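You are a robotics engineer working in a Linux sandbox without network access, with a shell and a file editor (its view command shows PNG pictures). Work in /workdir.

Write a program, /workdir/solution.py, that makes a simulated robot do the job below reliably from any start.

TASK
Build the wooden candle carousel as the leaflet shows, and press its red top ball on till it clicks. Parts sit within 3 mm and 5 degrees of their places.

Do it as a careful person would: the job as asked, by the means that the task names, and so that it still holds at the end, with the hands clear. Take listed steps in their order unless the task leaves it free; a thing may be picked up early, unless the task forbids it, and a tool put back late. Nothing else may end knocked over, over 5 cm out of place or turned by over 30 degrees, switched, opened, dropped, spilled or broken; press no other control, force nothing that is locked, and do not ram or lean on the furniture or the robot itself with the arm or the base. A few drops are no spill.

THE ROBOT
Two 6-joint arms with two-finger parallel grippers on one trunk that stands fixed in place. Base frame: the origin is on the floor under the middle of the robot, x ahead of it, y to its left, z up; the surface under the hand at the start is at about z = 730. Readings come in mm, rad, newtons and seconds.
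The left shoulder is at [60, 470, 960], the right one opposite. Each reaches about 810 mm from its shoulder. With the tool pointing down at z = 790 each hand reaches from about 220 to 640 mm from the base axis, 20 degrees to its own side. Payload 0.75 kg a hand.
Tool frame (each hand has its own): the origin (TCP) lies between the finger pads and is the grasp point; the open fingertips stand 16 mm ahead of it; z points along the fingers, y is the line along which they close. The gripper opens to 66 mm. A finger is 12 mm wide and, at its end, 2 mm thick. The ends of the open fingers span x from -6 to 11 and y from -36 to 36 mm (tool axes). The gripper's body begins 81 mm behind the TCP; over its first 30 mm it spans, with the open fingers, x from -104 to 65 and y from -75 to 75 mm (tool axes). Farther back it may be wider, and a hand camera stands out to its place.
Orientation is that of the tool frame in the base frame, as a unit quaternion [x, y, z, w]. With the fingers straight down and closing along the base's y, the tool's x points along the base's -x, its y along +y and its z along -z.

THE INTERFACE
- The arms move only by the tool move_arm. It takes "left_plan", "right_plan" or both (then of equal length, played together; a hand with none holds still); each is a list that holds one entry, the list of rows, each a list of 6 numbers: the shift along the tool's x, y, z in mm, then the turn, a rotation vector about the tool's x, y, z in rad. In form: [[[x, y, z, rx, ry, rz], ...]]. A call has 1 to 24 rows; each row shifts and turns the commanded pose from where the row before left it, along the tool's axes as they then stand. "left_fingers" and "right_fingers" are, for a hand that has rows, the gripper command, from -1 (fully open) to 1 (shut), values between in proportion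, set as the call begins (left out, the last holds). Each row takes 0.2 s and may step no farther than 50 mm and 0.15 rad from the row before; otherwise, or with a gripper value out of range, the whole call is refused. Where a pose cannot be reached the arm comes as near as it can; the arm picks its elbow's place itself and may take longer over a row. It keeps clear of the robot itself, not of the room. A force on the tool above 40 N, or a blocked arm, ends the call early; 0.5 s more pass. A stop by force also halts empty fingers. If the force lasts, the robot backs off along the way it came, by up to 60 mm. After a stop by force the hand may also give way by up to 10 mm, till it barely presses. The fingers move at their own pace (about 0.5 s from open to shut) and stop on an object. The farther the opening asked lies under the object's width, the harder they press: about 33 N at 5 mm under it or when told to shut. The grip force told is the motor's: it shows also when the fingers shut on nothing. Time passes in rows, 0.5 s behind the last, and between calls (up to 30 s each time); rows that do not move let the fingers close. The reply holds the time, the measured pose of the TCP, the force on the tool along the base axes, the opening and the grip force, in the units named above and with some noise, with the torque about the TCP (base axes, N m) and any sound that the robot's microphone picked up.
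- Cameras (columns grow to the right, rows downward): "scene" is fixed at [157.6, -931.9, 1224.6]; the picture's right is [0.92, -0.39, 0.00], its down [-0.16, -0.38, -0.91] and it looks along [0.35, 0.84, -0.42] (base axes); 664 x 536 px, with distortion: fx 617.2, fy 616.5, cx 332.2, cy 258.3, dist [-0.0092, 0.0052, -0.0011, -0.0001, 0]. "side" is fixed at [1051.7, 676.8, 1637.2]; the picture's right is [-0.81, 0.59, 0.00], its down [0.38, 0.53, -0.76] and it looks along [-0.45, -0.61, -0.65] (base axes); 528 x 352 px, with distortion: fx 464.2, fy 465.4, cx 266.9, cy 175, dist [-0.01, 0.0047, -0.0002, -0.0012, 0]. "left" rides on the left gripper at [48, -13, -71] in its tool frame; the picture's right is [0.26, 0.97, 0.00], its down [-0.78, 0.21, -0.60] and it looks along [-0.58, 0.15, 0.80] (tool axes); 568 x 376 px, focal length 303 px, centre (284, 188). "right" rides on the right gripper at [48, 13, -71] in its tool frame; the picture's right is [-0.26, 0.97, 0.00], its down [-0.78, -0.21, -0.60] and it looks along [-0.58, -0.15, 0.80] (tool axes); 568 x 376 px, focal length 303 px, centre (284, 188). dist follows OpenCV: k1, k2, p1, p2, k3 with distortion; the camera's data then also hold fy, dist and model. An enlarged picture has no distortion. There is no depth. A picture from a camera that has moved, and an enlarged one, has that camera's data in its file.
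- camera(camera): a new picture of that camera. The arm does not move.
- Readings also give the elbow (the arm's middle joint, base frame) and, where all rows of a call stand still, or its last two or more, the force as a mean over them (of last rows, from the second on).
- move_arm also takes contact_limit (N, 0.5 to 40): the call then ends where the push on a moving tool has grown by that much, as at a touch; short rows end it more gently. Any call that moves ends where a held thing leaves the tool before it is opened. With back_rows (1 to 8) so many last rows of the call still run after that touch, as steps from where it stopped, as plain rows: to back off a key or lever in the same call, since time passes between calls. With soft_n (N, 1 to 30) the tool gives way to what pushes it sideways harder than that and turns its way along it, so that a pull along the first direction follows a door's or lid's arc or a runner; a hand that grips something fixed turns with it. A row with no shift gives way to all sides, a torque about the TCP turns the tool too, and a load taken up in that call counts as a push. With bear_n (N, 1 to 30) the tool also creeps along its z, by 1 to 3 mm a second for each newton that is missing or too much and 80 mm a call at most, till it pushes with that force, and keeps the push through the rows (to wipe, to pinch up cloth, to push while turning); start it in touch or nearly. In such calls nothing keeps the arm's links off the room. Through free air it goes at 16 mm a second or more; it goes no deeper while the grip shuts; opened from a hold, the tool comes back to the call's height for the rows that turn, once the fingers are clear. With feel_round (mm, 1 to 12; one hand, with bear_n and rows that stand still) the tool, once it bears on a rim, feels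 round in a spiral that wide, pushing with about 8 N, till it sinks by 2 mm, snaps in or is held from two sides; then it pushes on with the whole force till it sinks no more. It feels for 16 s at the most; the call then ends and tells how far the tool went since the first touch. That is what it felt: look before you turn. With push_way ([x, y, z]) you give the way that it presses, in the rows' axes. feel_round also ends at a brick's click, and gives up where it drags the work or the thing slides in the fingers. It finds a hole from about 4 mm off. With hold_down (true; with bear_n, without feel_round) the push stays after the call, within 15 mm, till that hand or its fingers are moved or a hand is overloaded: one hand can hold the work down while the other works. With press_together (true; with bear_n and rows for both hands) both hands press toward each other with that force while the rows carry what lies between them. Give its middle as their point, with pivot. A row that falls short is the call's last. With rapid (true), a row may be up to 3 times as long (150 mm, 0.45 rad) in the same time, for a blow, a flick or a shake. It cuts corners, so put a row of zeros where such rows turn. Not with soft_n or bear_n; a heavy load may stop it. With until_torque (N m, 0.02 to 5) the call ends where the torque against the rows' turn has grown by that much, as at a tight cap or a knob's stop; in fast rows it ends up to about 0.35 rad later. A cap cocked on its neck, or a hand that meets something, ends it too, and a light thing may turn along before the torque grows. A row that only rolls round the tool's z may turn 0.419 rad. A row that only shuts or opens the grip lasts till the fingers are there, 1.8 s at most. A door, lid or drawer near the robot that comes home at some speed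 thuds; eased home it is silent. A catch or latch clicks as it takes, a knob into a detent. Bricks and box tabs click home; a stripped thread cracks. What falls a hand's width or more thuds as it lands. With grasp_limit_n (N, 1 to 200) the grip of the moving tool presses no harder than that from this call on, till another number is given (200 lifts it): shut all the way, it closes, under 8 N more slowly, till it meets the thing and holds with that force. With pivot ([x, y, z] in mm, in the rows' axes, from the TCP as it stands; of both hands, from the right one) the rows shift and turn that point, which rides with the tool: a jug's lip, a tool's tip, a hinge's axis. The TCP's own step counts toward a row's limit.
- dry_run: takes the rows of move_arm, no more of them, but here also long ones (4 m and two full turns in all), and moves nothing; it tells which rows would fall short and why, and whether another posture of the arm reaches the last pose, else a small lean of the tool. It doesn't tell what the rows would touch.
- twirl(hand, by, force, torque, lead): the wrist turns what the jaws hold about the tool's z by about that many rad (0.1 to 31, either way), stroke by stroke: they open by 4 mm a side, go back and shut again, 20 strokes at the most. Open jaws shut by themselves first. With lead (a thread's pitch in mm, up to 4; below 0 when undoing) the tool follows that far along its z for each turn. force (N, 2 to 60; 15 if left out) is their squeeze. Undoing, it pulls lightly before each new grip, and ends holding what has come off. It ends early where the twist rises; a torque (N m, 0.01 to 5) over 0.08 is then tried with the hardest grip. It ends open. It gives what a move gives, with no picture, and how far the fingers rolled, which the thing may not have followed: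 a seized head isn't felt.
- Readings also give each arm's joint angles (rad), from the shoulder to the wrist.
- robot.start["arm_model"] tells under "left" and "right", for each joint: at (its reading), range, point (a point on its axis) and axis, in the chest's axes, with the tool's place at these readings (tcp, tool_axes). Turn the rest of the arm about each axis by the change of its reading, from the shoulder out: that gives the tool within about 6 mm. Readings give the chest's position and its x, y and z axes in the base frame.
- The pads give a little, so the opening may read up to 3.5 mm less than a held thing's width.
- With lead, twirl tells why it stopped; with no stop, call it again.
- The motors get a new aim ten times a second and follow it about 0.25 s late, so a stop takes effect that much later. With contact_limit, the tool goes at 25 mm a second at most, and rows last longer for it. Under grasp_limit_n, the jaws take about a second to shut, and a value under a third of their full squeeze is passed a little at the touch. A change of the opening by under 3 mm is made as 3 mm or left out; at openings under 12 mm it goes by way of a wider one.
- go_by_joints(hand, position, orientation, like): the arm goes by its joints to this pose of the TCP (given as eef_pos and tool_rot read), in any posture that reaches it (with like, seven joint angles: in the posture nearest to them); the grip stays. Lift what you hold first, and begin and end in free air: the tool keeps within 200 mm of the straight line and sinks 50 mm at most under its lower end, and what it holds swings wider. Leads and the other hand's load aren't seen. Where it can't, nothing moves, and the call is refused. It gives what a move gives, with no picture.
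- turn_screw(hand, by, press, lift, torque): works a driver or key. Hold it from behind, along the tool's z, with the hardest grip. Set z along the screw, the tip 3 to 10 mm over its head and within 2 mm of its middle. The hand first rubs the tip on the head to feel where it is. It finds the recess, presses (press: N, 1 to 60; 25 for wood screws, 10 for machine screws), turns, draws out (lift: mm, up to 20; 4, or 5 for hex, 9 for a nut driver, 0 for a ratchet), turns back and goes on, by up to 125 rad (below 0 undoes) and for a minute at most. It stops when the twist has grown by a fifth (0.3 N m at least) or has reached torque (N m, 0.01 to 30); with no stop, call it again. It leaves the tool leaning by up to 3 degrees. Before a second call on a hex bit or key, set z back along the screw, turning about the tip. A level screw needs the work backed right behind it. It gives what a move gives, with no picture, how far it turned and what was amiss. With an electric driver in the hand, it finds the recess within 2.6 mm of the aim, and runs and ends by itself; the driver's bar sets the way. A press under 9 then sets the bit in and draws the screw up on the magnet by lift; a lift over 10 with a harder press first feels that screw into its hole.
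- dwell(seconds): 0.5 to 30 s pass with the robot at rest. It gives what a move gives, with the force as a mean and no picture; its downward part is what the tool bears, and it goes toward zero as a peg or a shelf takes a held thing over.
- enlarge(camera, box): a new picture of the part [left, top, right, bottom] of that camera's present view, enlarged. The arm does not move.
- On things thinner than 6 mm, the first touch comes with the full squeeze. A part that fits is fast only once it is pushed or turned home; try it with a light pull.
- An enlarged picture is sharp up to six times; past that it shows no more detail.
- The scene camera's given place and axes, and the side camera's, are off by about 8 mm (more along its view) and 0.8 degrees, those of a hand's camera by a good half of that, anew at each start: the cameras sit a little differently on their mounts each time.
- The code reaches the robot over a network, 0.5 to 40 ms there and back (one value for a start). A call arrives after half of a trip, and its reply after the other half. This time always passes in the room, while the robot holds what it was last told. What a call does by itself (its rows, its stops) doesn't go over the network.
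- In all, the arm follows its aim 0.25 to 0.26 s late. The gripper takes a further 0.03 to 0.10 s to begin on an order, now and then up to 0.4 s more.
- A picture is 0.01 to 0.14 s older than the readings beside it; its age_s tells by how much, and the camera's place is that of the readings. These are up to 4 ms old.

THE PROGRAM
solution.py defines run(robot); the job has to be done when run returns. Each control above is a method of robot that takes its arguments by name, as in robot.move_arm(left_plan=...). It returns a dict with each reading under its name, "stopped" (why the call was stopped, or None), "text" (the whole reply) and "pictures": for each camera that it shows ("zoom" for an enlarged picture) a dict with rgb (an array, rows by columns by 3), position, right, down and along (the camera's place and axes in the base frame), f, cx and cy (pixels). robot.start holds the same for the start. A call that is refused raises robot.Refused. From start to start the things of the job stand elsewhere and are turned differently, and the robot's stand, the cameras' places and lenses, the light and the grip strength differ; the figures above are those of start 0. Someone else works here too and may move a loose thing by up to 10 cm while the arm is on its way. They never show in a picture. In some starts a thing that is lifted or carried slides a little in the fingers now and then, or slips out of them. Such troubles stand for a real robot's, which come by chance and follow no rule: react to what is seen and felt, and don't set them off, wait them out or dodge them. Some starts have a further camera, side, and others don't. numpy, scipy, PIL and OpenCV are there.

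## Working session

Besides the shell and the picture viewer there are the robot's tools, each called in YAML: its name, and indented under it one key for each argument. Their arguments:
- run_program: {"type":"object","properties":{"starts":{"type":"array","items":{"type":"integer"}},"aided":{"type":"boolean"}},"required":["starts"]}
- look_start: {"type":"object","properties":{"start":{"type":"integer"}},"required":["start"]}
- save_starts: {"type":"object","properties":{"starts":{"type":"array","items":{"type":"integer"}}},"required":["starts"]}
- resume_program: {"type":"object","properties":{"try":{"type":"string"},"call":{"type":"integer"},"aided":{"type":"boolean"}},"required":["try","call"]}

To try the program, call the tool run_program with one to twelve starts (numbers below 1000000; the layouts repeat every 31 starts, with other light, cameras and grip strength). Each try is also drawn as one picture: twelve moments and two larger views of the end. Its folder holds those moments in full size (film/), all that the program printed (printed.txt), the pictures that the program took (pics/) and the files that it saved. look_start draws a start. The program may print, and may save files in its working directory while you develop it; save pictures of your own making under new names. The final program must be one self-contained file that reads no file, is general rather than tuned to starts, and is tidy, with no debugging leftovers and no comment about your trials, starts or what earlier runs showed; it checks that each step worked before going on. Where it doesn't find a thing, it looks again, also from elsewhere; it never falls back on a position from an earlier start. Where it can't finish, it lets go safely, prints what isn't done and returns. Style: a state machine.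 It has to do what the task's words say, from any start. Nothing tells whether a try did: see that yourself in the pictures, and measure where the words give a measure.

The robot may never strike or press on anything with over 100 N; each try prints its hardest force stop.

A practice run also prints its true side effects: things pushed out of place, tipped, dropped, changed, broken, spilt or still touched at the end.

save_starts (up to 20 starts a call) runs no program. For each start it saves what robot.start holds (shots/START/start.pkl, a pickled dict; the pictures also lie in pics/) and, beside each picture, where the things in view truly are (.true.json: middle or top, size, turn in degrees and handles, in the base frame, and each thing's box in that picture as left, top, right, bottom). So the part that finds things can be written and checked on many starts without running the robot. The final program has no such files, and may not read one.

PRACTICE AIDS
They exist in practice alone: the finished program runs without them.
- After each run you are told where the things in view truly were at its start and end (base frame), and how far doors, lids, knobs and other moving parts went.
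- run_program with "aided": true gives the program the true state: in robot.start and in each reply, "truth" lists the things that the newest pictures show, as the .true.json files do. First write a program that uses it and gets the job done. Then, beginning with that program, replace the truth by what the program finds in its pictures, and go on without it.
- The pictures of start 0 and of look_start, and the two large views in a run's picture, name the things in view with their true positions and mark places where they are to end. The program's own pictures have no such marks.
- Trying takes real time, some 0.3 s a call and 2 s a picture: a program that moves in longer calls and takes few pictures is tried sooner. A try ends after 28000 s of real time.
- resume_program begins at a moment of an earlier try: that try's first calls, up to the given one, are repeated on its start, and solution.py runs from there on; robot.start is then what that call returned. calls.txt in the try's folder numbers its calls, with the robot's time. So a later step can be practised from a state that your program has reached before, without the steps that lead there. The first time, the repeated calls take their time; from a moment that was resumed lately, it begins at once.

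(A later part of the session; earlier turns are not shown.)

```bash
cd /workdir && cat dev/a_geom.py dev/b_shape.py dev/c_parts.py
```

```text
"""Builds the wooden candle carousel with two arms, guided by their cameras."""
import cv2
import numpy as np
from scipy.sparse.csgraph import dijkstra
from scipy.spatial import ConvexHull, cKDTree
from scipy.spatial.distance import cdist
from scipy.spatial.transform import Rotation

X, Y, Z = np.eye(3)
DEG = np.pi / 180
HANDS = ("left", "right")


# ---------------------------------------------------------------- geometry

def unit(v):
    v = np.asarray(v, float)
    return v / np.maximum(np.linalg.norm(v, axis=-1, keepdims=True), 1e-12)


def turn(vector):
    """Rotation matrix of one rotation vector, or of each of many."""
    return Rotation.from_rotvec(np.reshape(vector, (-1, 3))).as_matrix().reshape(np.shape(vector) + (3,))


def rotvec(R):
    return Rotation.from_matrix(R.reshape(-1, 3, 3)).as_rotvec().reshape(R.shape[:-1])


def pose(p=(0, 0, 0), R=np.eye(3)):
    p, R = np.asarray(p, float), np.asarray(R, float)
    T = np.zeros(np.broadcast_shapes(p.shape[:-1], R.shape[:-2]) + (4, 4))
    T[..., :3, :3], T[..., :3, 3], T[..., 3, 3] = R, p, 1
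    return T


def inv(T):
    Rt = np.swapaxes(T[..., :3, :3], -1, -2)
    return pose(-(Rt @ T[..., :3, 3:])[..., 0], Rt)


def apply(T, points):
    """One point or a list of them, placed by one pose or by each of many."""
    moved = np.atleast_2d(points) @ np.swapaxes(T[..., :3, :3], -1, -2) + T[..., None, :3, 3]
    return moved if np.ndim(points) > 1 else moved[..., 0, :]


def shifted(T, d):
    return pose(T[..., :3, 3] + d, T[..., :3, :3])


def spin(angle):
    return pose(R=turn(np.multiply.outer(angle, Z)))


def nudged(T, step, about):
    """T shifted by step[:3] and turned by step[3:] about a point, all in world axes."""
    R = turn(step[..., 3:])
    return pose(about + step[..., :3] - (R @ about[..., None])[..., 0], R) @ T


def step_between(A, B, about):
    """The step for which nudged(A, step, about) is B."""
    D = B @ inv(A)
    shift = (D[..., :3, :3] @ about[..., None])[..., 0] + D[..., :3, 3] - about
    return np.concatenate([shift, rotvec(D[..., :3, :3])], -1)


def swing(a, b):
    """The shortest rotation that takes direction a to direction b."""
    axis = np.cross(a, b)
    if np.linalg.norm(axis) < 1e-9:
        axis = np.cross(a, [0.36, 0.48, 0.8]) * 1e-9
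    return turn(unit(axis * 1e6) * np.arctan2(np.linalg.norm(axis), np.dot(a, b)))


def angle_between(a, b):
    return np.arccos(np.clip(np.sum(unit(a) * unit(b), -1), -1, 1))


def wrap(angle, period=2 * np.pi):
    return (angle + period / 2) % period - period / 2


def heading(T):
    return np.arctan2(T[..., 1, 0], T[..., 0, 0])


def polar(radius, angle, z=0.0):
    return np.stack(np.broadcast_arrays(radius * np.cos(angle), radius * np.sin(angle), z), -1)


def grid(*values):
    """Every combination of the values, as one flat array for each."""
    return [v.ravel() for v in np.meshgrid(*values, indexing="ij")]


# ---------------------------------------------------------------- kinematics
# Joints: waist, shoulder, elbow, forearm roll, wrist pitch, wrist roll. The left
# arm's readings are mirrored on input, so that one set of formulas serves both.

UPPER_ARM, UPPER_BEND, FOREARM, HAND_LENGTH = 305.94, 0.19740, 300.0, 199.7
Q_MIN = np.array([-2.0, -1.75, 0.25, -3.0, 0.12, -3.0])       # the wrist stays bent to one side
Q_MAX = np.array([2.0, 1.19, 3.0, 3.0, 2.15, 3.0])
MIRROR = {"left": np.array([-1, 1, 1, -1, 1, -1]), "right": np.ones(6)}


def axis_turn(axis, angle):
    c, s = np.cos(angle), np.sin(angle)
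    i, j = (axis + 1) % 3, (axis + 2) % 3
    R = np.zeros(np.shape(angle) + (3, 3))
    R[..., axis, axis], R[..., i, i], R[..., j, j], R[..., j, i], R[..., i, j] = 1, c, c, s, -s
    return R


def chain(shoulder, q):
    """Tool pose, joint points and joint axes at the angles q (one posture or many)."""
    q = np.moveaxis(np.asarray(q, float), -1, 0)
    waist = axis_turn(2, q[0])
    elbow = shoulder + UPPER_ARM * (waist @ axis_turn(1, q[1] + UPPER_BEND))[..., 2]
    fore = waist @ axis_turn(1, q[1] + q[2] - np.pi / 2)
    wrist = elbow + FOREARM * fore[..., 0]
    rolled = fore @ axis_turn(0, q[3])
    R = rolled @ axis_turn(1, q[4]) @ axis_turn(0, q[5]) @ axis_turn(1, np.pi / 2)
    root = shoulder + 0 * elbow
    points = np.stack([root, root, elbow, wrist, wrist, wrist], -2)
    axes = np.stack([waist[..., 2], waist[..., 1], waist[..., 1], fore[..., 0], rolled[..., 1], R[..., 2]], -2)
    return pose(wrist + HAND_LENGTH * R[..., 2], R), points, axes


def forward(shoulder, q):
    return chain(shoulder, q)[0]


def jacobian(shoulder, q):
    T, points, axes = chain(shoulder, q)
    return np.vstack([np.cross(axes, T[:3, 3] - points).T, axes.T])


def inverse(shoulder, T):
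    """Joint angles for tool poses; NaN if out of reach."""
    d = T[..., :3, 3] - HAND_LENGTH * T[..., :3, 2] - shoulder
    reach = np.linalg.norm(d, axis=-1)
    with np.errstate(invalid="ignore"):
        at_shoulder = np.arccos((UPPER_ARM ** 2 + reach ** 2 - FOREARM ** 2) / (2 * UPPER_ARM * reach))
        at_elbow = np.arccos((UPPER_ARM ** 2 + FOREARM ** 2 - reach ** 2) / (2 * UPPER_ARM * FOREARM))
    q0 = np.arctan2(d[..., 1], d[..., 0])
    q1 = np.arccos(d[..., 2] / reach) - at_shoulder - UPPER_BEND
    q2 = np.pi - at_elbow + UPPER_BEND
    fore = axis_turn(2, q0) @ axis_turn(1, q1 + q2 - np.pi / 2)
    M = np.swapaxes(fore, -1, -2) @ T[..., :3, :3] @ axis_turn(1, -np.pi / 2)
    q3 = np.arctan2(M[..., 1, 0], -M[..., 2, 0])
    q4 = np.arccos(np.clip(M[..., 0, 0], -1, 1))
    q5 = np.arctan2(M[..., 0, 1], M[..., 0, 2])
    return np.stack([q0, q1, q2, q3, q4, q5], -1)


# ---------------------------------------------------------------- shapes

ANY, WOOD, BRASS, WHITE, BLACK, GREEN, RED = range(7)      # paints, the least telling first
OUTLINE, CREASE = 1, 2                                      # when an edge shows


class Shape:
    """A rigid thing: the edges it may show, and the solids that hide what lies behind it."""

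    def __init__(self):
        self.edges = np.zeros((0, 16))    # point, tangent, two face normals, length, kind, two paints
        self.cones = np.zeros((0, 6))     # x, y, z0, z1, r0, r1
        self.hulls = []                   # planes of convex solids
        self.skin = np.zeros((0, 3))      # points all over the surface

    def _add(self, p, t, n1, n2, length, kind, paint1, paint2):
        """Face 1 lies left of the tangent, seen from outside."""
        rows = np.empty((len(p), 16))
        rows[:, :3], rows[:, 3:6], rows[:, 6:9], rows[:, 9:12] = p, t, n1, n2
        rows[:, 12], rows[:, 13], rows[:, 14], rows[:, 15] = length, kind, paint1, paint2
        self.edges = np.vstack([self.edges, rows])

    def line(self, a, b, n1, n2, kind, paint1, paint2, pitch=1.0):
        a, b = np.asarray(a, float), np.asarray(b, float)
        length = np.linalg.norm(b - a)
        n = int(length / pitch) + 1
        self._add(a + np.outer((np.arange(n) + 0.5) / n, b - a), unit(b - a), n1, n2, length / n, kind, paint1, paint2)

    def patch(self, corners, normal, inside, outside):
        """A painted patch or a hole's mouth; the corners run anticlockwise about the normal."""
        for a, b in zip(corners, np.roll(corners, -1, 0)):
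            self.line(a, b, normal, normal, CREASE, inside, outside, 0.7)
        return self

    def lathe(self, profile, paint, at=(0, 0), sides=40, crease=40 * DEG):
        """A turned piece. Profile rows (r, z[, paint up to the next row]) run from below over the outside."""
        rz = np.array([row[:2] for row in profile], float)
        paints = [row[2] if len(row) > 2 else paint for row in profile]
        along = unit(np.diff(rz, axis=0))
        normals = np.c_[along[:, 1], -along[:, 0]]
        angles = np.arange(sides) * 2 * np.pi / sides
        half = np.pi / sides

        def ring(r, z, offset=0.0):
            return np.c_[r * np.cos(angles + offset), r * np.sin(angles + offset), np.full(sides, z)]

        centre = np.array([at[0], at[1], 0.0])
        for i, ((r0, z0), (r1, z1)) in enumerate(zip(rz, rz[1:])):
            length = np.hypot(r1 - r0, z1 - z0)
            if z1 > z0:
                self.cones = np.vstack([self.cones, [at[0], at[1], z0, z1, r0, r1]])
                n = int(length / 1.5) + 1
                for s in (np.arange(n) + 0.5) / n:
                    self._add(centre + ring(r0 + s * (r1 - r0), z0 + s * (z1 - z0)), ring(*along[i]),
                              ring(*normals[i], -half), ring(*normals[i], half), length / n, OUTLINE, paints[i], paints[i])
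            if i and r0 > 0:
                sharp = angle_between(along[i - 1], along[i]) > crease or paints[i - 1] != paints[i]
                self._add(centre + ring(r0, z0), ring(1, 0, np.pi / 2), ring(*normals[i]), ring(*normals[i - 1]),
                          2 * half * r0, OUTLINE | CREASE * sharp, paints[i], paints[i - 1])
        arc = np.r_[0, np.cumsum(np.linalg.norm(np.diff(rz, axis=0), axis=1))]
        for s in np.linspace(0, arc[-1], int(arc[-1] / 4) + 2):
            r, z = np.interp(s, arc, rz[:, 0]), np.interp(s, arc, rz[:, 1])
            count = int(2 * np.pi * r / 4) + 1
            self.skin = np.vstack([self.skin, centre + [polar(r, 2 * np.pi * k / count, z) for k in range(count)]])
        return self

    def solid(self, corners, paint, crease=50 * DEG, pitch=1.0):
        """The convex solid round some corners."""
        corners = np.asarray(corners, float)
        hull = ConvexHull(corners)
        planes = hull.equations
        self.hulls.append(planes[np.unique(planes.round(5) + 0.0, axis=0, return_index=True)[1]])
        for i, (facet, neighbours) in enumerate(zip(hull.simplices, hull.neighbors)):
            for k, j in enumerate(neighbours):
                bend = angle_between(planes[i, :3], planes[j, :3])
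                if j > i and bend > 1e-3:
                    a, b = corners[np.delete(facet, k)]
                    if np.cross(planes[i, :3], b - a) @ (corners[facet[k]] - a) < 0:
                        a, b = b, a
                    self.line(a, b, planes[i, :3], planes[j, :3], OUTLINE | CREASE * (bend > crease), paint, paint, pitch)
            n = int(np.linalg.norm(corners[facet] - corners[np.roll(facet, 1)], axis=1).max() / (4 * pitch)) + 1
            mix = np.array([(a, b, n - a - b) for a in range(n + 1) for b in range(n + 1 - a)]) / n
            self.skin = np.vstack([self.skin, mix @ corners[facet]])
        self.skin = self.skin[np.unique((self.skin / (3 * pitch)).round(), axis=0, return_index=True)[1]]
        return self

    def bar(self, low, high, bevel, paint, T=np.eye(4), pitch=1.0):
        """A box with rounded edges, placed by T."""
        middle, half = np.add(low, high) / 2, np.subtract(high, low) / 2
        signs = np.array(np.meshgrid(*[[-1, 1]] * 3)).reshape(3, -1).T
        self.solid(apply(T, np.vstack([middle + signs * (half - bevel * (1 - axis)) for axis in np.eye(3)])), paint, pitch=pitch)
        for k, (i, j) in enumerate([(1, 2), (2, 0), (0, 1)]):
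            for si, sj in signs[:4, [0, 2]]:
                n1, n2 = si * np.eye(3)[i], sj * np.eye(3)[j]
                mid, run = middle + (n1 + n2) * (half - bevel / 2 + 0.02), np.cross(n1, n2) * (half[k] - 2 * bevel)
                self.line(*apply(T, [mid - run, mid + run]), T[:3, :3] @ n1, T[:3, :3] @ n2, CREASE, paint, paint, pitch)
        return self

    def inside(self, points, margin=0.0):
        """For each point and each solid, whether the point lies in the solid grown by the margin."""
        x, y, z0, z1, r0, r1 = self.cones.T
        z = points[:, 2:]
        radius = r0 + np.clip((z - z0) / (z1 - z0), 0, 1) * (r1 - r0)
        found = [(z > z0 - margin) & (z < z1 + margin) & (np.hypot(points[:, :1] - x, points[:, 1:2] - y) < radius + margin)]
        found += [((points @ h[:, :3].T + h[:, 3]).max(1) < margin)[:, None] for h in self.hulls]
        return np.hstack(found)

    def done(self):
        self.low, self.high = self.edges[:, :3].min(0), self.edges[:, :3].max(0)
        self.middle = (self.low + self.high) / 2
        self.radius = np.linalg.norm(self.edges[:, :3] - self.middle, axis=1).max()
        return self

    def showing(self, eye):
        """The edges that face the eye, as point, tangent (own face on its left), length and paint."""
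        E = self.edges
        look = eye - E[:, :3]
        front1, front2 = np.einsum("ij,ij->i", look, E[:, 6:9]) > 0, np.einsum("ij,ij->i", look, E[:, 9:12]) > 0
        kind = E[:, 13].astype(int)
        keep = ((front1 != front2) & (kind & OUTLINE > 0)) | (front1 & front2 & (kind & CREASE > 0))
        E, front1, front2 = E[keep], front1[keep], front2[keep]
        first = front1 & (~front2 | (E[:, 14] >= E[:, 15]))
        faint = front1 & front2 & (E[:, 14] == E[:, 15])
        return (E[:, :3], E[:, 3:6] * np.where(first, 1, -1)[:, None], E[:, 12],
                np.where(first, E[:, 14], E[:, 15]).astype(int), faint)

    def hides(self, eye, points, grow=0.0):
        """Which points this shape, grown by so many mm, hides from the eye (all in its own frame)."""
        hidden = np.zeros(len(points), bool)
        d = points - eye
        nearest = np.clip(d @ (self.middle - eye) / np.einsum("ij,ij->i", d, d), 0, 1)
        near = np.linalg.norm(eye + nearest[:, None] * d - self.middle, axis=1) < self.radius + abs(grow)
        d = d[near] + 1e-9
        if not len(d):
            return hidden
        end = 1 - (0.6 + max(grow, 0)) / np.linalg.norm(d, axis=1)
        hit = np.zeros(len(d), bool)
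        if len(self.cones):
            x, y, z0, z1, r0, r1 = self.cones.T
            dx, dy, dz = d[:, :1], d[:, 1:2], d[:, 2:]
            ta, tb = (z0 - eye[2]) / dz, (z1 - eye[2]) / dz
            ta, tb = np.maximum(np.minimum(ta, tb), 0), np.minimum(np.maximum(ta, tb), end[:, None])
            slope = (r1 - r0) / (z1 - z0)
            ox, oy, ro, rd = eye[0] - x, eye[1] - y, r0 + slope * (eye[2] - z0) + grow, slope * dz
            vertex = -(ox * dx + oy * dy - ro * rd) / (dx * dx + dy * dy - rd * rd + 1e-9)
            for t in (ta, tb, np.minimum(np.maximum(vertex, ta), tb)):
                hit |= ((ta < tb) & (np.hypot(ox + t * dx, oy + t * dy) < ro + t * rd)).any(1)
        for planes in self.hulls:
            rate = d @ planes[:, :3].T
            t = (grow - planes[:, :3] @ eye - planes[:, 3]) / rate
            hit |= np.where(rate < 0, t, 0).max(1).clip(0) < np.minimum(np.where(rate > 0, t, 1).min(1), end)
        hidden[near] = hit
        return hidden


# ---------------------------------------------------------------- the things (mm)
# Each part's frame has z up as it is built in, with the origin at its foot; a
# vane's origin is where its peg meets its stem, with x toward the blade.

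THIRDS = np.arange(3) * 120 * DEG
SIXTHS = np.arange(6) * 60 * DEG
TABLE, TRAY_TOP = 730.0, 8.0
SOCKET_RING, CUP_RING, PEG_RING, SLOT_RING = 58.0, 75.0, 26.0, 17.8


def arc(r, z, radius, start, stop, n=4):
    return [(r + radius * np.cos(a), z + radius * np.sin(a)) for a in np.linspace(start, stop, n + 1) * DEG]


def mirrored(points, axis):
    """The points together with their images in the plane across an axis."""
    return np.vstack([points, np.multiply(points, 1 - 2 * axis)])


def base_shape():
    shape = Shape().lathe([(0, 0)] + arc(88.6, 6.4, 6.4, -90, -22.5, 3) + [(95, 6.4, RED)]
                          + arc(88.4, 9.4, 6.6, 0, 90) + [(0, 16)], WOOD, sides=200)
    shape.lathe([(13, 16), (11.9, 16), (11.9, 28), (4.4, 28), (3.2, 26.8), (3.2, 23)], BRASS)
    for a in THIRDS:
        shape.lathe([(11, 16, ANY), (9.95, 16), (9.95, 28), (5.15, 28), (4.2, 27, ANY), (4.2, 23)], WOOD, polar(SOCKET_RING, a))
        shape.lathe([(11.8, 16), (14.45, 17.8), (9.75, 17.8), (9.75, 29), (8.35, 29), (7.3, 28), (7.3, 24)], BRASS,
                    polar(CUP_RING, a + np.pi))
    return shape.done()


def turntable_shape():
    shape = Shape().lathe([(0, 0), (2, 0), (3, 1), (3, 10.2)], ANY, sides=24)
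    shape.lathe([(0, 10.2)] + arc(38.4, 11.7, 1.5, -90, 0, 3) + arc(38.4, 16.3, 1.5, 0, 90, 3) + [(0, 17.8)], WHITE, sides=120)
    shape.lathe([(5, 17.8), (5, 153.8), (2.8, 153.8, ANY), (2.8, 179.5, ANY), (1.8, 180.5, ANY), (0, 180.5)], WOOD,
                sides=32, crease=60 * DEG)
    for a in THIRDS:
        shape.lathe([(2.95, 17.8), (2.95, 24), (2, 25), (0, 25)], WOOD, polar(PEG_RING, a), sides=24, crease=60 * DEG)
    return shape.done()


def tree_shape():
    tiers = [(10, 11.1), (11, 11.7), (7.65, 23.5), (10.1, 23.55), (5.45, 34.5), (8.2, 34.55), (3.3, 45.5), (5.4, 45.55), (0, 59)]
    return Shape().lathe([(0, 0, ANY), (7.8, 0, ANY), (7.8, 11.1)] + tiers, GREEN).done()


def post_shape():
    lower = [(0, 0), (3, 0), (4, 1), (4, 9.55), (7.05, 9.55), (7.05, 14.5), (7.05, 17.5), (7.05, 21.9),
             (5.1, 24.9), (6.8, 29.1), (5.1, 33.2), (6.4, 51.8), (7.15, 70.5)]
    profile = lower + [(r, 144 - z) for r, z in lower[::-1]]
    for band in (5, 12, 19):
        profile[band] += (RED,)
    return Shape().lathe(profile, WOOD, sides=32, crease=60 * DEG).done()


def frame_shape():
    shape = Shape().lathe([(7.15, 0), (16, 0), (16, 10), (7.15, 10), (6, 9)], WOOD, sides=60)
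    for a in THIRDS:
        shape.lathe([(5.65, 0), (12, 0), (12, 10), (5.65, 10), (4.5, 9)], WOOD, polar(SOCKET_RING, a), sides=60)
        shape.bar((9, -7.9, 0), (51, 7.9, 10), 0.5, WOOD, spin(a))
        shape.patch(apply(spin(a), [(19, -2, 10), (43, -2, 10), (43, 2, 10), (19, 2, 10)]), Z, RED, WOOD)
    level = shape.edges[:, :3] * [1, 1, 0] + 5 * Z
    holes = np.array([0 * Z] + [polar(SOCKET_RING, a) for a in THIRDS]) + 5 * Z
    by_hole = np.linalg.norm(level[:, None] - holes, axis=2).min(1) < 7.4
    shape.edges = shape.edges[~shape.inside(level, -0.7).any(1) | by_hole | (shape.edges[:, 14] == RED)]
    return shape.done()


def candle_shape():
    return Shape().lathe([(0, 0), (6, 0), (6.95, 1), (6.95, 61.8), (2, 69.8), (0, 69.8)], RED, crease=60 * DEG).done()


def hub_shape():
    shape = Shape().lathe([(0, 0), (26, 0), (27, 1), (27, 17), (26, 18), (2.9, 18, BLACK), (2.9, 13)], RED, sides=100, crease=60 * DEG)
    for a in SIXTHS:
        shape.patch(apply(spin(a), [(12.6, -3.2, 18), (23, -3.2, 18), (23, 3.2, 18), (12.6, 3.2, 18)]), Z, ANY, RED)
    return shape.done()


def vane_shape():
    shape = Shape().bar((-6.2, -6.1, 0), (33.8, 6.1, 9.45), 0.5, WOOD).bar((-5, -3, -11), (5, 3, 1), 0.5, WOOD)
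    outline = [(x, y, 1.07) for x, y in [(32.7, 8)] + arc(88.5, 11.1, 8.1, 0, 100, 5)]
    return shape.solid(apply(pose(4.75 * Z, turn(26.7 * DEG * X)), mirrored(mirrored(outline, Y), Z)), WOOD).done()


def ball_shape():
    return Shape().lathe([(0, 0), (7.05, 0), (7.05, 13.1)] + arc(0, 21.4, 10.9, -45, 90, 15), RED, crease=60 * DEG).done()


def tray_shape():
    shape = Shape().bar((-150, -130, 0), (150, 130, TRAY_TOP), 1.0, ANY, pitch=2.0)
    shape.skin = shape.skin[:0]                        # clearance takes a tray's board as a raised floor
    return shape


def stand_tray_shape():
    """The tray in which the candles, the posts and the turntable stand, beside the frame's rails."""
    shape = tray_shape()
    for at in [(x, y) for x in (-110, -45) for y in (-80, 0, 80)]:
        shape.lathe([(10, 8), (10, 18.5), (0, 18.5)], ANY, at, sides=24)
    shape.lathe([(14, 8), (14, 19), (0, 19)], ANY, (90, -75), sides=24)
    for x in (40, 100):
        shape.bar((x - 3, -16, 8), (x + 3, 120, 16), 0.3, ANY)
    return shape.done()


def rack_tray_shape():
    """The tray with the rack for the vanes and the pegs for the trees."""
    shape = tray_shape()
    shape.bar((-138, 95, 8), (138, 113, 24), 0.3, ANY).bar((-138, 26, 8), (138, 32, 20), 0.3, ANY)
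    for at in [(45, -100), (45, -45), (105, -72)]:
        shape.lathe([(2.5, 8), (2.5, 12.5), (0, 12.5)], ANY, at, sides=12)
    return shape.done()


def leaflet_shape():
    return Shape().bar((0, -210, -3), (297, 210, 0), 0.3, WHITE, pose(2 * Z, turn(-61.5 * DEG * Y)), pitch=2.5).done()


SHAPES = {"base": base_shape(), "turntable": turntable_shape(), "tree": tree_shape(), "post": post_shape(),
          "frame": frame_shape(), "candle": candle_shape(), "hub": hub_shape(), "vane": vane_shape(),
          "ball": ball_shape(), "stand tray": stand_tray_shape(), "rack tray": rack_tray_shape(),
          "leaflet": leaflet_shape()}
```

```bash
cd /workdir && cat dev/d_vision.py dev/e_arm.py
```

```text
# ---------------------------------------------------------------- vision

RING = np.array([polar(1.02, a) for a in np.arange(14) * np.pi / 7])


class Body:
    """Something with a pose in the room: a part, a piece of furniture or a camera."""

    def __init__(self, name, shape, T):
        self.name, self.shape, self.T = name, shape, np.array(T)
        self.spread = None                             # covariance of the pose after the latest fit

    @property
    def p(self):
        return self.T[:3, 3]

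    @property
    def up(self):
        return self.T[:3, 2]

    @property
    def middle(self):
        return self.p if self.shape is None else apply(self.T, self.shape.middle)


class Prior:
    """How far a body may lie from where it is thought to be: spreads in mm and rad, about a point."""

    def __init__(self, body, shift, tilt, about=None, T=None, axes=np.eye(3)):
        self.body, self.T = body, np.array(body.T if T is None else T)
        self.about = np.array(apply(self.T @ inv(body.T), body.middle) if about is None else about)
        self.root = np.kron(np.eye(2), axes) * np.r_[shift * np.ones(3), tilt * np.ones(3)]

    def draw(self, count, rng):
        return nudged(self.T, rng.normal(size=(count, 6)) @ self.root.T, self.about)


def rises(v, low, high):
    return np.clip((v - low) / (high - low), 0, 1)


def suits(rgb, paint):
    """How well each colour suits a paint, from 0 to 1."""
    r, g, b = np.moveaxis(rgb, -1, 0) + 2.0
    top, gr, bg = np.maximum(np.maximum(r, g), b), g / r, b / g
    if paint == WOOD:
        return rises(top, 45, 75) * rises(gr, 0.55, 0.66) * rises(gr, 1.1, 1.02) * np.maximum(rises(bg, 0.95, 0.87), rises(g, 225, 245))
    if paint == BRASS:
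        return rises(top, 25, 45) * rises(bg, 0.9, 0.75) * rises(gr, 0.35, 0.5)
    if paint == WHITE:
        return rises(top, 70, 110) * rises(b / r, 0.6, 0.72)
    if paint == BLACK:
        return rises(top, 105, 70) * rises(b / r, 0.5, 0.65) * rises(gr, 1.4, 1.25)
    if paint == GREEN:
        return rises(gr, 1.1, 1.35) * rises(bg, 0.95, 0.82)
    if paint == RED:
        return rises(gr, 0.58, 0.47) * rises(bg, 0.62, 0.78) * rises(r, 35, 55)
    return np.ones_like(top)


class View:
    """One picture, the camera (a Body: x right, y down, z ahead) that took it, and the spheres in its way."""

    def __init__(self, picture, camera, spheres=np.zeros((0, 4))):
        self.camera, self.f = camera, picture["f"]
        self.centre = np.array([picture["cx"], picture["cy"]]) - 0.5
        self.rgb = cv2.GaussianBlur(np.asarray(picture["rgb"], np.float32), (0, 0), 0.9)
        self.size = np.array(self.rgb.shape[1::-1])
        self._edge_distance, self._paint = None, {}
        self.screen = np.full(self.rgb.shape[:2], np.inf, np.float32)
        rays = spheres[:, :3] - camera.p
        far = np.linalg.norm(rays, axis=1)
        opening = np.arcsin(np.minimum((spheres[:, 3] + 0.6) / far, 1))
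        for k in np.argsort(-far):
            if opening[k] < 1 and angle_between(rays[k], camera.up) + opening[k] < 1.5:
                rim = camera.p + apply(pose(R=swing(Z, rays[k])), RING * np.tan(opening[k]) + Z) * far[k]
                cv2.fillConvexPoly(self.screen, self.project(rim)[0].round().astype(np.int32), float(rays[k] @ camera.up))

    def project(self, points):
        local = (points - self.camera.p) @ self.camera.T[:3, :3]
        depth = np.maximum(local[..., 2], 1.0)
        return self.centre + self.f * local[..., :2] / depth[..., None], depth

    def rays(self, uv):
        uv = (np.asarray(uv, float) - self.centre) / self.f
        return np.concatenate([uv, np.ones(uv.shape[:-1] + (1,))], -1) @ self.camera.T[:3, :3].T

    def on_level(self, uv, z):
        rays = self.rays(uv)
        return self.camera.p + rays * ((z - self.camera.p[2]) / rays[..., 2:])

    def covers(self, body):
        """Whether some of the body may lie in the picture."""
        uv, depth = self.project(body.middle)
        radius = body.shape.radius
        return depth < 2 * radius or np.all(abs(uv - self.size / 2) < self.size / 2 + 1.5 * self.f * radius / depth)

    def cell(self, uv, depth):
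        """Row and column of each pixel, and whether a point at that depth can be seen there."""
        col, row = np.moveaxis(np.clip(uv + 0.5, 0, self.size - 1).astype(int), -1, 0)
        return row, col, np.all((uv > 2) & (uv < self.size - 3), -1) & (self.screen[row, col] > depth)

    def paint(self, paint):
        if paint not in self._paint:
            self._paint[paint] = suits(self.rgb, paint)
        return self._paint[paint]

    def edge_distance(self):
        """For 8 directions, each pixel's distance from the nearest edge that faces that way."""
        if self._edge_distance is None:
            image = cv2.GaussianBlur(self.rgb, (0, 0), 1.0)
            gx, gy = cv2.Sobel(image, cv2.CV_32F, 1, 0), cv2.Sobel(image, cv2.CV_32F, 0, 1)
            best = np.argmax(gx * gx + gy * gy, 2)[..., None]
            gx, gy = np.take_along_axis(gx, best, 2)[..., 0], np.take_along_axis(gy, best, 2)[..., 0]
            edges = cv2.Canny(gx.astype(np.int16), gy.astype(np.int16), 11, 22, L2gradient=True) > 0
            way = np.arctan2(gy, gx)
            self._edge_distance = np.array([
                cv2.distanceTransform((~(edges & (abs(wrap(way - k * np.pi / 8, np.pi)) < 0.33))).astype(np.uint8), cv2.DIST_L2, 3)
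                for k in range(8)])
        return self._edge_distance


class Contour:
    """The edges of a body that a view should show, sampled about evenly."""

    def __init__(self, view, body, others=(), count=300):
        self.view, self.body = view, body
        eye = apply(inv(body.T), view.camera.p)
        local, tangent, length, paint, faint = body.shape.showing(eye)
        points = apply(body.T, local)
        uv, depth = view.project(points)
        run = (view.project(points + 0.01 * tangent @ body.T[:3, :3].T)[0] - uv) * 100
        length = length * np.linalg.norm(run, axis=1)
        keep = np.flatnonzero(view.cell(uv, depth)[2] & (depth > 20))
        spacing = max(4.0, length[keep].sum() / count / 1.5)
        keep = keep[np.diff(np.r_[0, np.floor(np.cumsum(length[keep]) / spacing)]) > 0]
        keep = keep[~body.shape.hides(eye, local[keep], -0.12)]
        for other in others:
            if other is not body and len(keep):
                back = inv(other.T)
                keep = keep[~other.shape.hides(apply(back, view.camera.p), apply(back, points[keep]), 0.6)]
        self.local, self.depth, self.paint, self.faint = local[keep], depth[keep], paint[keep], faint[keep]
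        self.normal = unit(run[keep]) @ [[0, 1], [-1, 0]]
        self.span = np.maximum(length[keep], spacing)

    def __len__(self):
        return len(self.local)

    def scan(self, reach):
        """Looks along each normal for edges: the few best offsets from the present place, and their merits."""
        view = self.view
        self.origin = view.project(apply(self.body.T, self.local))[0]
        offsets = np.arange(-reach - 4, reach + 5)
        line = self.origin[:, None] + offsets[:, None] * self.normal[:, None]
        side = (self.normal @ [[0, 1], [-1, 0]])[:, None]
        strips = [cv2.remap(view.rgb, (line + k * side).astype(np.float32), None, cv2.INTER_LINEAR,
                            borderMode=cv2.BORDER_REPLICATE) for k in (-1.5, 0, 1.5)]
        strip = sum(strips) / 3
        across = np.linalg.norm(strip[:, 2:] - strip[:, :-2], axis=2) / 2
        lengthwise = np.linalg.norm(strips[2] - strips[0], axis=2)[:, 1:-1] / 3
        before, here, after = across[:, 2:-4], across[:, 3:-3], across[:, 4:-2]
        row, col, seen = view.cell(line, self.depth[:, None])
        fits = np.empty(row.shape)
        for paint in np.unique(self.paint):
            fits[self.paint == paint] = suits(strip[self.paint == paint], paint)
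        fits = np.maximum(fits[:, :-8], fits[:, 2:-6])
        merit = ((here > before) & (here >= after) & (here > 1.2)) * here / (here + 4.0)
        merit *= np.clip(1.6 - 2 * lengthwise[:, 3:-3] / (here + 0.5), 0, 1) * (0.1 + 0.9 * fits) * seen[:, 4:-4]
        offset = offsets[4:-4] + 0.5 * (before - after) / np.minimum(before - 2 * here + after, -1e-6)
        best = np.argsort(-merit, 1)[:, :4]
        self.merit = np.take_along_axis(merit, best, 1)
        self.offset = np.where(self.merit > 0, np.take_along_axis(offset, best, 1), 0)

    def match(self, spread):
        """For each sample its world point, the miss (px) of the likeliest edge, and that match's weight."""
        points = apply(self.body.T, self.local)
        moved = np.einsum("ij,ij->i", self.view.project(points)[0] - self.origin, self.normal)
        miss = self.offset - moved[:, None]
        weight = self.merit / (1 + (miss / spread) ** 2) ** 2
        pick = np.arange(len(self)), np.argmax(self.merit / (1 + (miss / spread) ** 2), 1)
        return points, miss[pick], weight[pick]

    def slopes(self, points, about):
        """How each sample moves along its normal as the body is nudged about a point."""
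        R, view = self.view.camera.T[:3, :3], self.view
        local = (points - view.camera.p) @ R
        lean = -np.einsum("ij,ij->i", self.normal, local[:, :2]) / local[:, 2]
        g = (np.c_[self.normal, lean] * (view.f / local[:, 2:])) @ R.T
        return np.c_[g, np.cross(points - about, g)]

    def agreement(self, within=1.6):
        """Length (px) of the clear edges that are found where they should be, and of all of them."""
        self.scan(4)
        found = ((abs(self.offset) < within) & (self.merit > 0.25)).any(1)
        span = self.span * np.where(self.faint, 0.3, 1)
        return np.array([span[found].sum(), span.sum()])

    def rate(self, poses, spread):
        """How well the picture suits the body at each of many poses near its present one, from 0 to 1."""
        view = self.view
        uv = view.project(apply(poses, self.local))[0]
        way = np.round(np.arctan2(self.normal[:, 1], self.normal[:, 0]) * 8 / np.pi).astype(int) % 8
        row, col, seen = view.cell(uv, self.depth)
        near = 1 / (1 + (view.edge_distance()[way, row, col] / spread) ** 2)
        row, col, _ = view.cell(uv - 3 * self.normal, 0)
        for paint in np.unique(self.paint):
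            own = self.paint == paint
            near[:, own] *= 0.2 + 0.8 * view.paint(paint)[row[:, own], col[:, own]]
        score = np.where(seen, near, 0.2)
        weight = np.where(self.faint, 0.4, 1)
        return score @ weight / weight.sum()


def contours(views, bodies, others, count=300):
    found = [Contour(view, body, others, count) for view in views for body in bodies if view.covers(body)]
    return [c for c in found if len(c) >= 6]


def refine(views, bodies, priors, others=(), reaches=(10, 5, 3)):
    """Moves the bodies and cameras that have priors until the edges of `bodies` match the pictures."""
    slot = {id(prior.body): slice(6 * k, 6 * k + 6) for k, prior in enumerate(priors)}
    info = np.eye(6 * len(priors))
    for reach in reaches:
        seen = contours(views, bodies, others)
        for contour in seen:
            contour.scan(reach)
        for spread in np.geomspace(reach * 0.7, max(reach * 0.25, 0.7), 4):
            info, pull = np.zeros_like(info), np.zeros(len(info))
            for prior in priors:
                k, stiff = slot[id(prior.body)], np.linalg.inv(prior.root @ prior.root.T)
                info[k, k] += stiff
                pull[k] -= stiff @ step_between(prior.T, prior.body.T, prior.about)
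            pivots = {id(p.body): apply(p.body.T @ inv(p.T), p.about) for p in priors}
            for contour in seen:
                points, miss, weight = contour.match(spread)
                weight = weight * np.where(contour.faint, 0.4, 1) / (4.0 * (1 + spread / 2))
                J = np.zeros((len(miss), len(info)))
                for body, sign in ((contour.body, 1), (contour.view.camera, -1)):
                    if id(body) in slot:
                        J[:, slot[id(body)]] = sign * contour.slopes(points, pivots[id(body)])
                info += J.T @ (J * weight[:, None])
                pull += J.T @ (weight * miss)
            step = np.linalg.solve(info, pull)
            for prior in priors:
                prior.body.T = nudged(prior.body.T, step[slot[id(prior.body)]], pivots[id(prior.body)])
    spreads = np.linalg.inv(info)
    for prior in priors:
        prior.body.spread = spreads[slot[id(prior.body)], slot[id(prior.body)]]


def agreement(views, bodies, others=()):
    """The share of the bodies' edges that the pictures bear out, and their length in px."""
    found, length = sum((c.agreement() for c in contours(views, bodies, others)), np.zeros(2))
    return found / max(length, 1.0), length


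def hunt(views, bodies, prior, others=(), draws=1200):
    """Moves one body or camera to the best place within its prior, by drawing ever closer guesses."""
    rng = np.random.default_rng(0)
    moving = prior.body
    moving.T = prior.T.copy()
    seen = contours(views, bodies, others, 110)
    if not seen:
        return 0.0
    sway = max(np.sqrt(np.mean(np.sum((c.slopes(apply(c.body.T, c.local), prior.about) @ prior.root) ** 2, 1))) for c in seen)
    steps, width = rng.normal(size=(draws, 6)), 1.0
    while True:
        change = nudged(np.eye(4), steps @ prior.root.T, prior.about)
        if moving.shape is None:
            change = inv(change)
        spread = max(sway * width / 5, 2.0)
        score = sum(len(c) * c.rate(change @ c.body.T, spread) for c in seen) / sum(map(len, seen))
        order = np.argsort(0.003 * np.sum(steps ** 2, 1) - score)
        if sway * width < 5:
            moving.T = nudged(prior.T, prior.root @ steps[order[0]], prior.about)
            return score[order[0]]
        width *= 0.45
        kept = steps[order[:16]]
        steps = np.vstack([kept, np.repeat(kept, draws // 40, 0) + width * rng.normal(size=(16 * (draws // 40), 6))])


# ---------------------------------------------------------------- the arms

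SHOULDERS = {"left": np.array([60.0, 470, 960]), "right": np.array([60.0, -470, 960])}
TIP, PAD_X, OPEN = 16.0, 3.5, 66.0      # fingertips ahead of the TCP, their middle beside it, widest opening


def finger_section(depth):
    """A finger's extent at a depth behind its tip: along x, and outward from the tip's inner face."""
    return (np.interp(depth, [0, 66, 89], [-1.4, -28.5, -20]), np.interp(depth, [0, 48, 66, 89], [8.4, 18, 27.5, 20]),
            0.11 * depth, np.interp(depth, [0, 46, 76], [1.6, 23, 27.5]))


def finger_shape(side):
    """The front of a finger as its own camera sees it."""
    sections = [(depth, finger_section(depth)) for depth in (0, 40)]
    shape = Shape().solid([(x, side * y, 14.5 - depth) for depth, s in sections for x in s[:2] for y in s[2:]], BLACK)
    shape.edges = shape.edges[shape.edges[:, 2] > -24]
    shape.edges[:, 13] = OUTLINE
    return shape.done()


def hand_spheres():
    """Spheres (x, y, z, radius) that fill the shut hand, and the way each one moves as the fingers open."""
    rows = []
    for depth in (1, 3.5, 6.5, 10, 14.5, 20, 27, 36, 48, 62, 78):
        x0, x1, y0, y1 = finger_section(depth)
        r = (y1 - y0) / 2
        for x in np.linspace(x0 + 0.8 * r, x1 - 0.8 * r, 4 if depth < 7 or depth > 50 else 3):
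            rows += [(x, side * (y0 + r), TIP - depth, r, side) for side in (-1, 1)]
    rows += [(x, y, -87, 16, 0) for x in (-8, 8) for y in np.linspace(-63, 63, 7)]
    rows += [(x, side * y, z, r, 0) for side in (-1, 1) for x, y, z, r in
             [(-26, 18, -100, 16), (22, 16, -96, 14), (52, 16, -86, 13), (-80, 8, -120, 21), (-97, 8, -110, 20)]]
    rows += [(-10, 0, -120, 30, 0), (-52, 0, -122, 20, 0), (0, 0, -160, 40, 0), (0, 0, -200, 40, 0)]
    return np.array(rows)


HAND_SPHERES = hand_spheres()
FOREARM_STOPS, UPPER_ARM_STOPS = np.linspace(0, 0.85, 7)[:, None], np.linspace(0, 0.8, 5)[:, None]
RADII = np.r_[HAND_SPHERES[:, 3], [36] * len(FOREARM_STOPS), [48] * len(UPPER_ARM_STOPS)]
LOCAL_SPREAD = np.array([0.9, 0.9, 0.9, 0.003, 0.003, 0.003])    # what the calibration leaves unexplained


def hand_points(width):
    return HAND_SPHERES[:, :3] + np.outer(HAND_SPHERES[:, 4], Y) * width / 2


def picture_pose(picture):
    R = Rotation.from_matrix(np.c_[picture["right"], picture["down"], picture["along"]]).as_matrix()
    return pose(picture["position"], R)


class Setback(Exception):
    """A step did not go as planned."""


class Arm:
    """One arm: where its hand truly is, and moves that allow for the friction in its joints."""

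    # Calibration: joint offsets, the shift and turn of the arm's root, and those of the hand on the wrist.
    SPREAD = np.r_[[0.02, 0.015, 0.015, 0.06, 0.03, 0.035], [12, 12, 4], [0.008] * 3, [1.0] * 3, [0.008] * 3]

    def __init__(self, robot, hand):
        self.robot, self.hand, self.shoulder = robot, hand, SHOULDERS[hand]
        self.errors, self.doubt, self.sightings = np.zeros(18), np.diag(self.SPREAD ** 2), []
        self.touch_up = np.eye(4)                      # what the latest pictures added to the calibration
        self.read(robot.start)
        self.command = self.q.copy()
        self.play = np.array([2.5, 20, 7.5, 2.5, 4.5, 3.5]) / 1000       # half of each joint's dead band
        self.mount = inv(forward(self.shoulder, self.q)) @ picture_pose(robot.start["pictures"][hand])
        self.held, self.grip = None, None              # the part in the fingers, and its pose in the tool's frame

    def read(self, reply):
        """Takes the joint angles from a reply, sharpened by the finer reading of the tool's pose."""
        q = np.delete(reply[self.hand + "_joint angles"], 2) * MIRROR[self.hand]
        T = pose(reply[self.hand + "_eef_pos"], Rotation.from_quat(reply[self.hand + "_tool_rot"]).as_matrix())
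        weight = 1 / np.repeat([0.08, 0.0007], 3)
        A = np.vstack([jacobian(self.shoulder, q) * weight[:, None], np.eye(6) / 0.0006])
        miss = step_between(forward(self.shoulder, q), T, T[:3, 3]) * weight
        self.q = q + np.linalg.lstsq(A, np.r_[miss, np.zeros(6)], rcond=None)[0]
        self.width = reply[self.hand + "_width"]

    # ---- where the hand is

    def model(self, q, errors):
        flange = nudged(forward(self.shoulder, q + errors[..., :6]), errors[..., 6:12], self.shoulder)
        return flange @ pose(errors[..., 12:15], turn(errors[..., 15:]))

    def slopes(self, q, about):
        """How the tool's pose, taken about a point, changes with each calibration value."""
        varied = self.model(q, self.errors + 1e-5 * np.eye(18))
        return step_between(self.model(q, self.errors), varied, about).T / 1e-5

    @property
    def tool(self):
        return self.touch_up @ self.model(self.q, self.errors)

    def solve(self, T):
        """The joint readings at which the tool has these poses."""
        wrist = pose(self.errors[12:15], turn(self.errors[15:]))
        root = self.touch_up @ nudged(np.eye(4), self.errors[6:12], self.shoulder)
        return inverse(self.shoulder, inv(root) @ T @ inv(wrist)) - self.errors[:6]

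    def strain(self, q):
        """How awkward postures are: 0 when easy, about 1 for each joint near its limit, infinite beyond."""
        room = np.minimum(q - Q_MIN, Q_MAX - q) / [0.3, 0.2, 0.5, 0.5, 0.4, 0.5]
        with np.errstate(invalid="ignore"):
            cost = np.sum(np.maximum(1 - room, 0) ** 2, -1) * 2 + 0.03 * q[..., 3] ** 2 + 0.01 * q[..., 5] ** 2
            return np.where(np.all(room > 0.08, -1), cost, np.inf)

    def points(self, q, width):
        """The centres of the spheres that fill the arm, in one posture or many."""
        _, joints, _ = chain(self.shoulder, q + self.errors[:6])
        root, elbow, wrist = (joints[..., k:k + 1, :] + self.errors[6:9] for k in (0, 2, 3))
        hand = apply(self.touch_up @ self.model(q, self.errors), hand_points(width))
        return np.concatenate([hand, elbow + FOREARM_STOPS * (wrist - elbow), root + UPPER_ARM_STOPS * (elbow - root)], -2)

    def spheres(self):
        return np.c_[self.points(self.q, self.width), RADII]

    def camera(self):
        """The hand's camera as a body to be fitted, and the prior on its pose."""
        body, about = Body(self.hand, None, self.tool @ self.mount), self.tool[:3, 3]
        J = self.slopes(self.q, about)
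        prior = Prior(body, 0, 0, about)
        prior.root = np.linalg.cholesky(J @ self.doubt @ J.T + np.diag(LOCAL_SPREAD ** 2))
        return body, prior

    def sighted(self, camera):
        """Takes the camera's fitted pose as true for the moves that follow."""
        self.touch_up = camera.T @ inv(self.model(self.q, self.errors) @ self.mount)

    def calibrate(self, camera):
        """Adds a camera pose that was fitted to things at rest, and fits the calibration to all so far."""
        self.sightings.append((self.q.copy(), camera.T @ inv(self.mount), camera.spread + np.diag(LOCAL_SPREAD ** 2)))
        for _ in range(3):
            info, pull = np.diag(self.SPREAD ** -2.0), -self.errors / self.SPREAD ** 2
            for q, T, spread in self.sightings:
                J, miss = self.slopes(q, T[:3, 3]), step_between(self.model(q, self.errors), T, T[:3, 3])
                stiff = np.linalg.inv(spread)
                stiff /= 1 + miss @ stiff @ miss / 30 * (len(self.sightings) > 2)
                info += J.T @ stiff @ J
                pull += J.T @ stiff @ miss
            self.doubt = np.linalg.inv(info)
            self.errors = self.errors + self.doubt @ pull
        self.touch_up = np.eye(4)

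    # ---- moves

    def lead(self, q, way):
        """How far the command must lie from each joint to keep it moving this way."""
        reach = np.linalg.norm((forward(self.shoulder, q)[..., :3, 3] - self.shoulder)[..., :2], axis=-1)
        load = np.clip(reach / 550, 0.3, 1.2)[..., None] * [0, 1, 0, 0, 0, 0] + [1, 0, 1, 1, 1, 1]
        return load * (way * self.play + np.array([0, -12, 4, 0, -5, 0]) / 1000)

    def send(self, commands, **options):
        """Takes the command through these joint angles, one row each."""
        for k in range(0, len(commands), 24):
            batch = commands[k:k + 24]
            poses = forward(self.shoulder, np.vstack([self.command, batch]))
            steps = inv(poses[:-1]) @ poses[1:]
            rows = np.c_[steps[:, :3, 3], rotvec(steps[:, :3, :3])]
            reply = self.robot.move_arm(**{self.hand + "_plan": [rows.tolist()]}, **options)
            self.read(reply)
            self.command = batch[-1].copy()
            if reply["stopped"] or "out of reach" in reply["text"]:
                self.command = self.q.copy()
                raise Setback(f"the {self.hand} arm stopped: {reply['stopped'] or 'out of reach'}")
        return reply

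    def follow(self, path, pace=44.0, free=True, **options):
        """Moves the joints from where they are through the given readings, at most `pace` mm a row."""
        path = np.vstack([self.q, path])
        poses = forward(self.shoulder, path)
        between = step_between(poses[:-1], poses[1:], poses[:-1, :3, 3])
        effort = np.max([np.linalg.norm(between[:, :3], axis=1) / pace, np.linalg.norm(between[:, 3:], axis=1) / 0.11,
                         abs(np.diff(path, axis=0)).max(1) / 0.14], 0)
        along = np.r_[0, np.cumsum(effort + 1e-9)]
        stops = np.linspace(0, along[-1], int(along[-1]) + 2)
        path = np.column_stack([np.interp(stops, along, joint) for joint in path.T])
        steps = np.diff(path, axis=0)
        leads, lead = [], self.command - self.q
        for q, step in zip(path[1:], steps):
            lead = np.where(abs(step) > 0.0006 / len(steps), self.lead(q, np.sign(step)), lead)
            leads.append(lead)
        slack = leads[0] - (self.command - self.q)
        commands = np.vstack([self.command + 0.85 * slack, path[1:] + leads, path[-1] + lead])
        before = self.q
        reply = self.send(self.within_rows(commands), **options)
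        moved = np.sign(steps[-1]) * (self.q - np.where(len(steps) > 1, path[-2], before)) > 0.002
        if free:
            lag = np.clip(path[-1] - self.q, -0.02, 0.02) * (moved | (abs(steps[-1]) > 0.002))
            self.command -= 0.35 * lag
            self.play = np.clip(self.play + 0.08 * lag * np.sign(steps[-1]), 0.001, 0.035)
        return reply

    def within_rows(self, commands):
        """The same commands, with any step that is too long for a row split up."""
        commands = np.vstack([self.command, commands])
        poses = forward(self.shoulder, commands)
        steps = step_between(poses[:-1], poses[1:], poses[:-1, :3, 3])
        counts = np.maximum(np.linalg.norm(steps[:, :3], axis=1) / 49, np.linalg.norm(steps[:, 3:], axis=1) / 0.147)
        return np.vstack([np.linspace(a, b, int(n) + 2)[1:] for a, b, n in zip(commands, commands[1:], counts)])

    def line(self, start, goal):
        """Joint readings along the straight way between two poses of the tool."""
        step = step_between(start, goal, start[:3, 3])
        count = int(np.linalg.norm(step * [1, 1, 1, 100, 100, 100]) / 6) + 2
        return self.solve(nudged(start, np.linspace(0, 1, count)[1:, None] * step, start[:3, 3]))

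    def glide(self, goal, pace=12.0, **options):
        """Moves the tool straight to a pose nearby."""
        path = self.line(self.tool, goal)
        if not np.all((path > Q_MIN - 0.04) & (path < Q_MAX + 0.04)) or abs(np.diff(np.vstack([self.q, path]), axis=0)).max() > 0.5:
            raise Setback(f"the {self.hand} arm cannot reach there")
        return self.follow(path, pace, **options)

    def fingers(self, width, rows=1):
        """Sets the opening while the arm stands still; 0 shuts the fingers on what is between them."""
        self.send(np.tile(self.command, (rows, 1)), **self.opening(width))

    def opening(self, width):
        return {self.hand + "_fingers": float(np.clip(1 - 2 * width / OPEN, -1, 1))}
```

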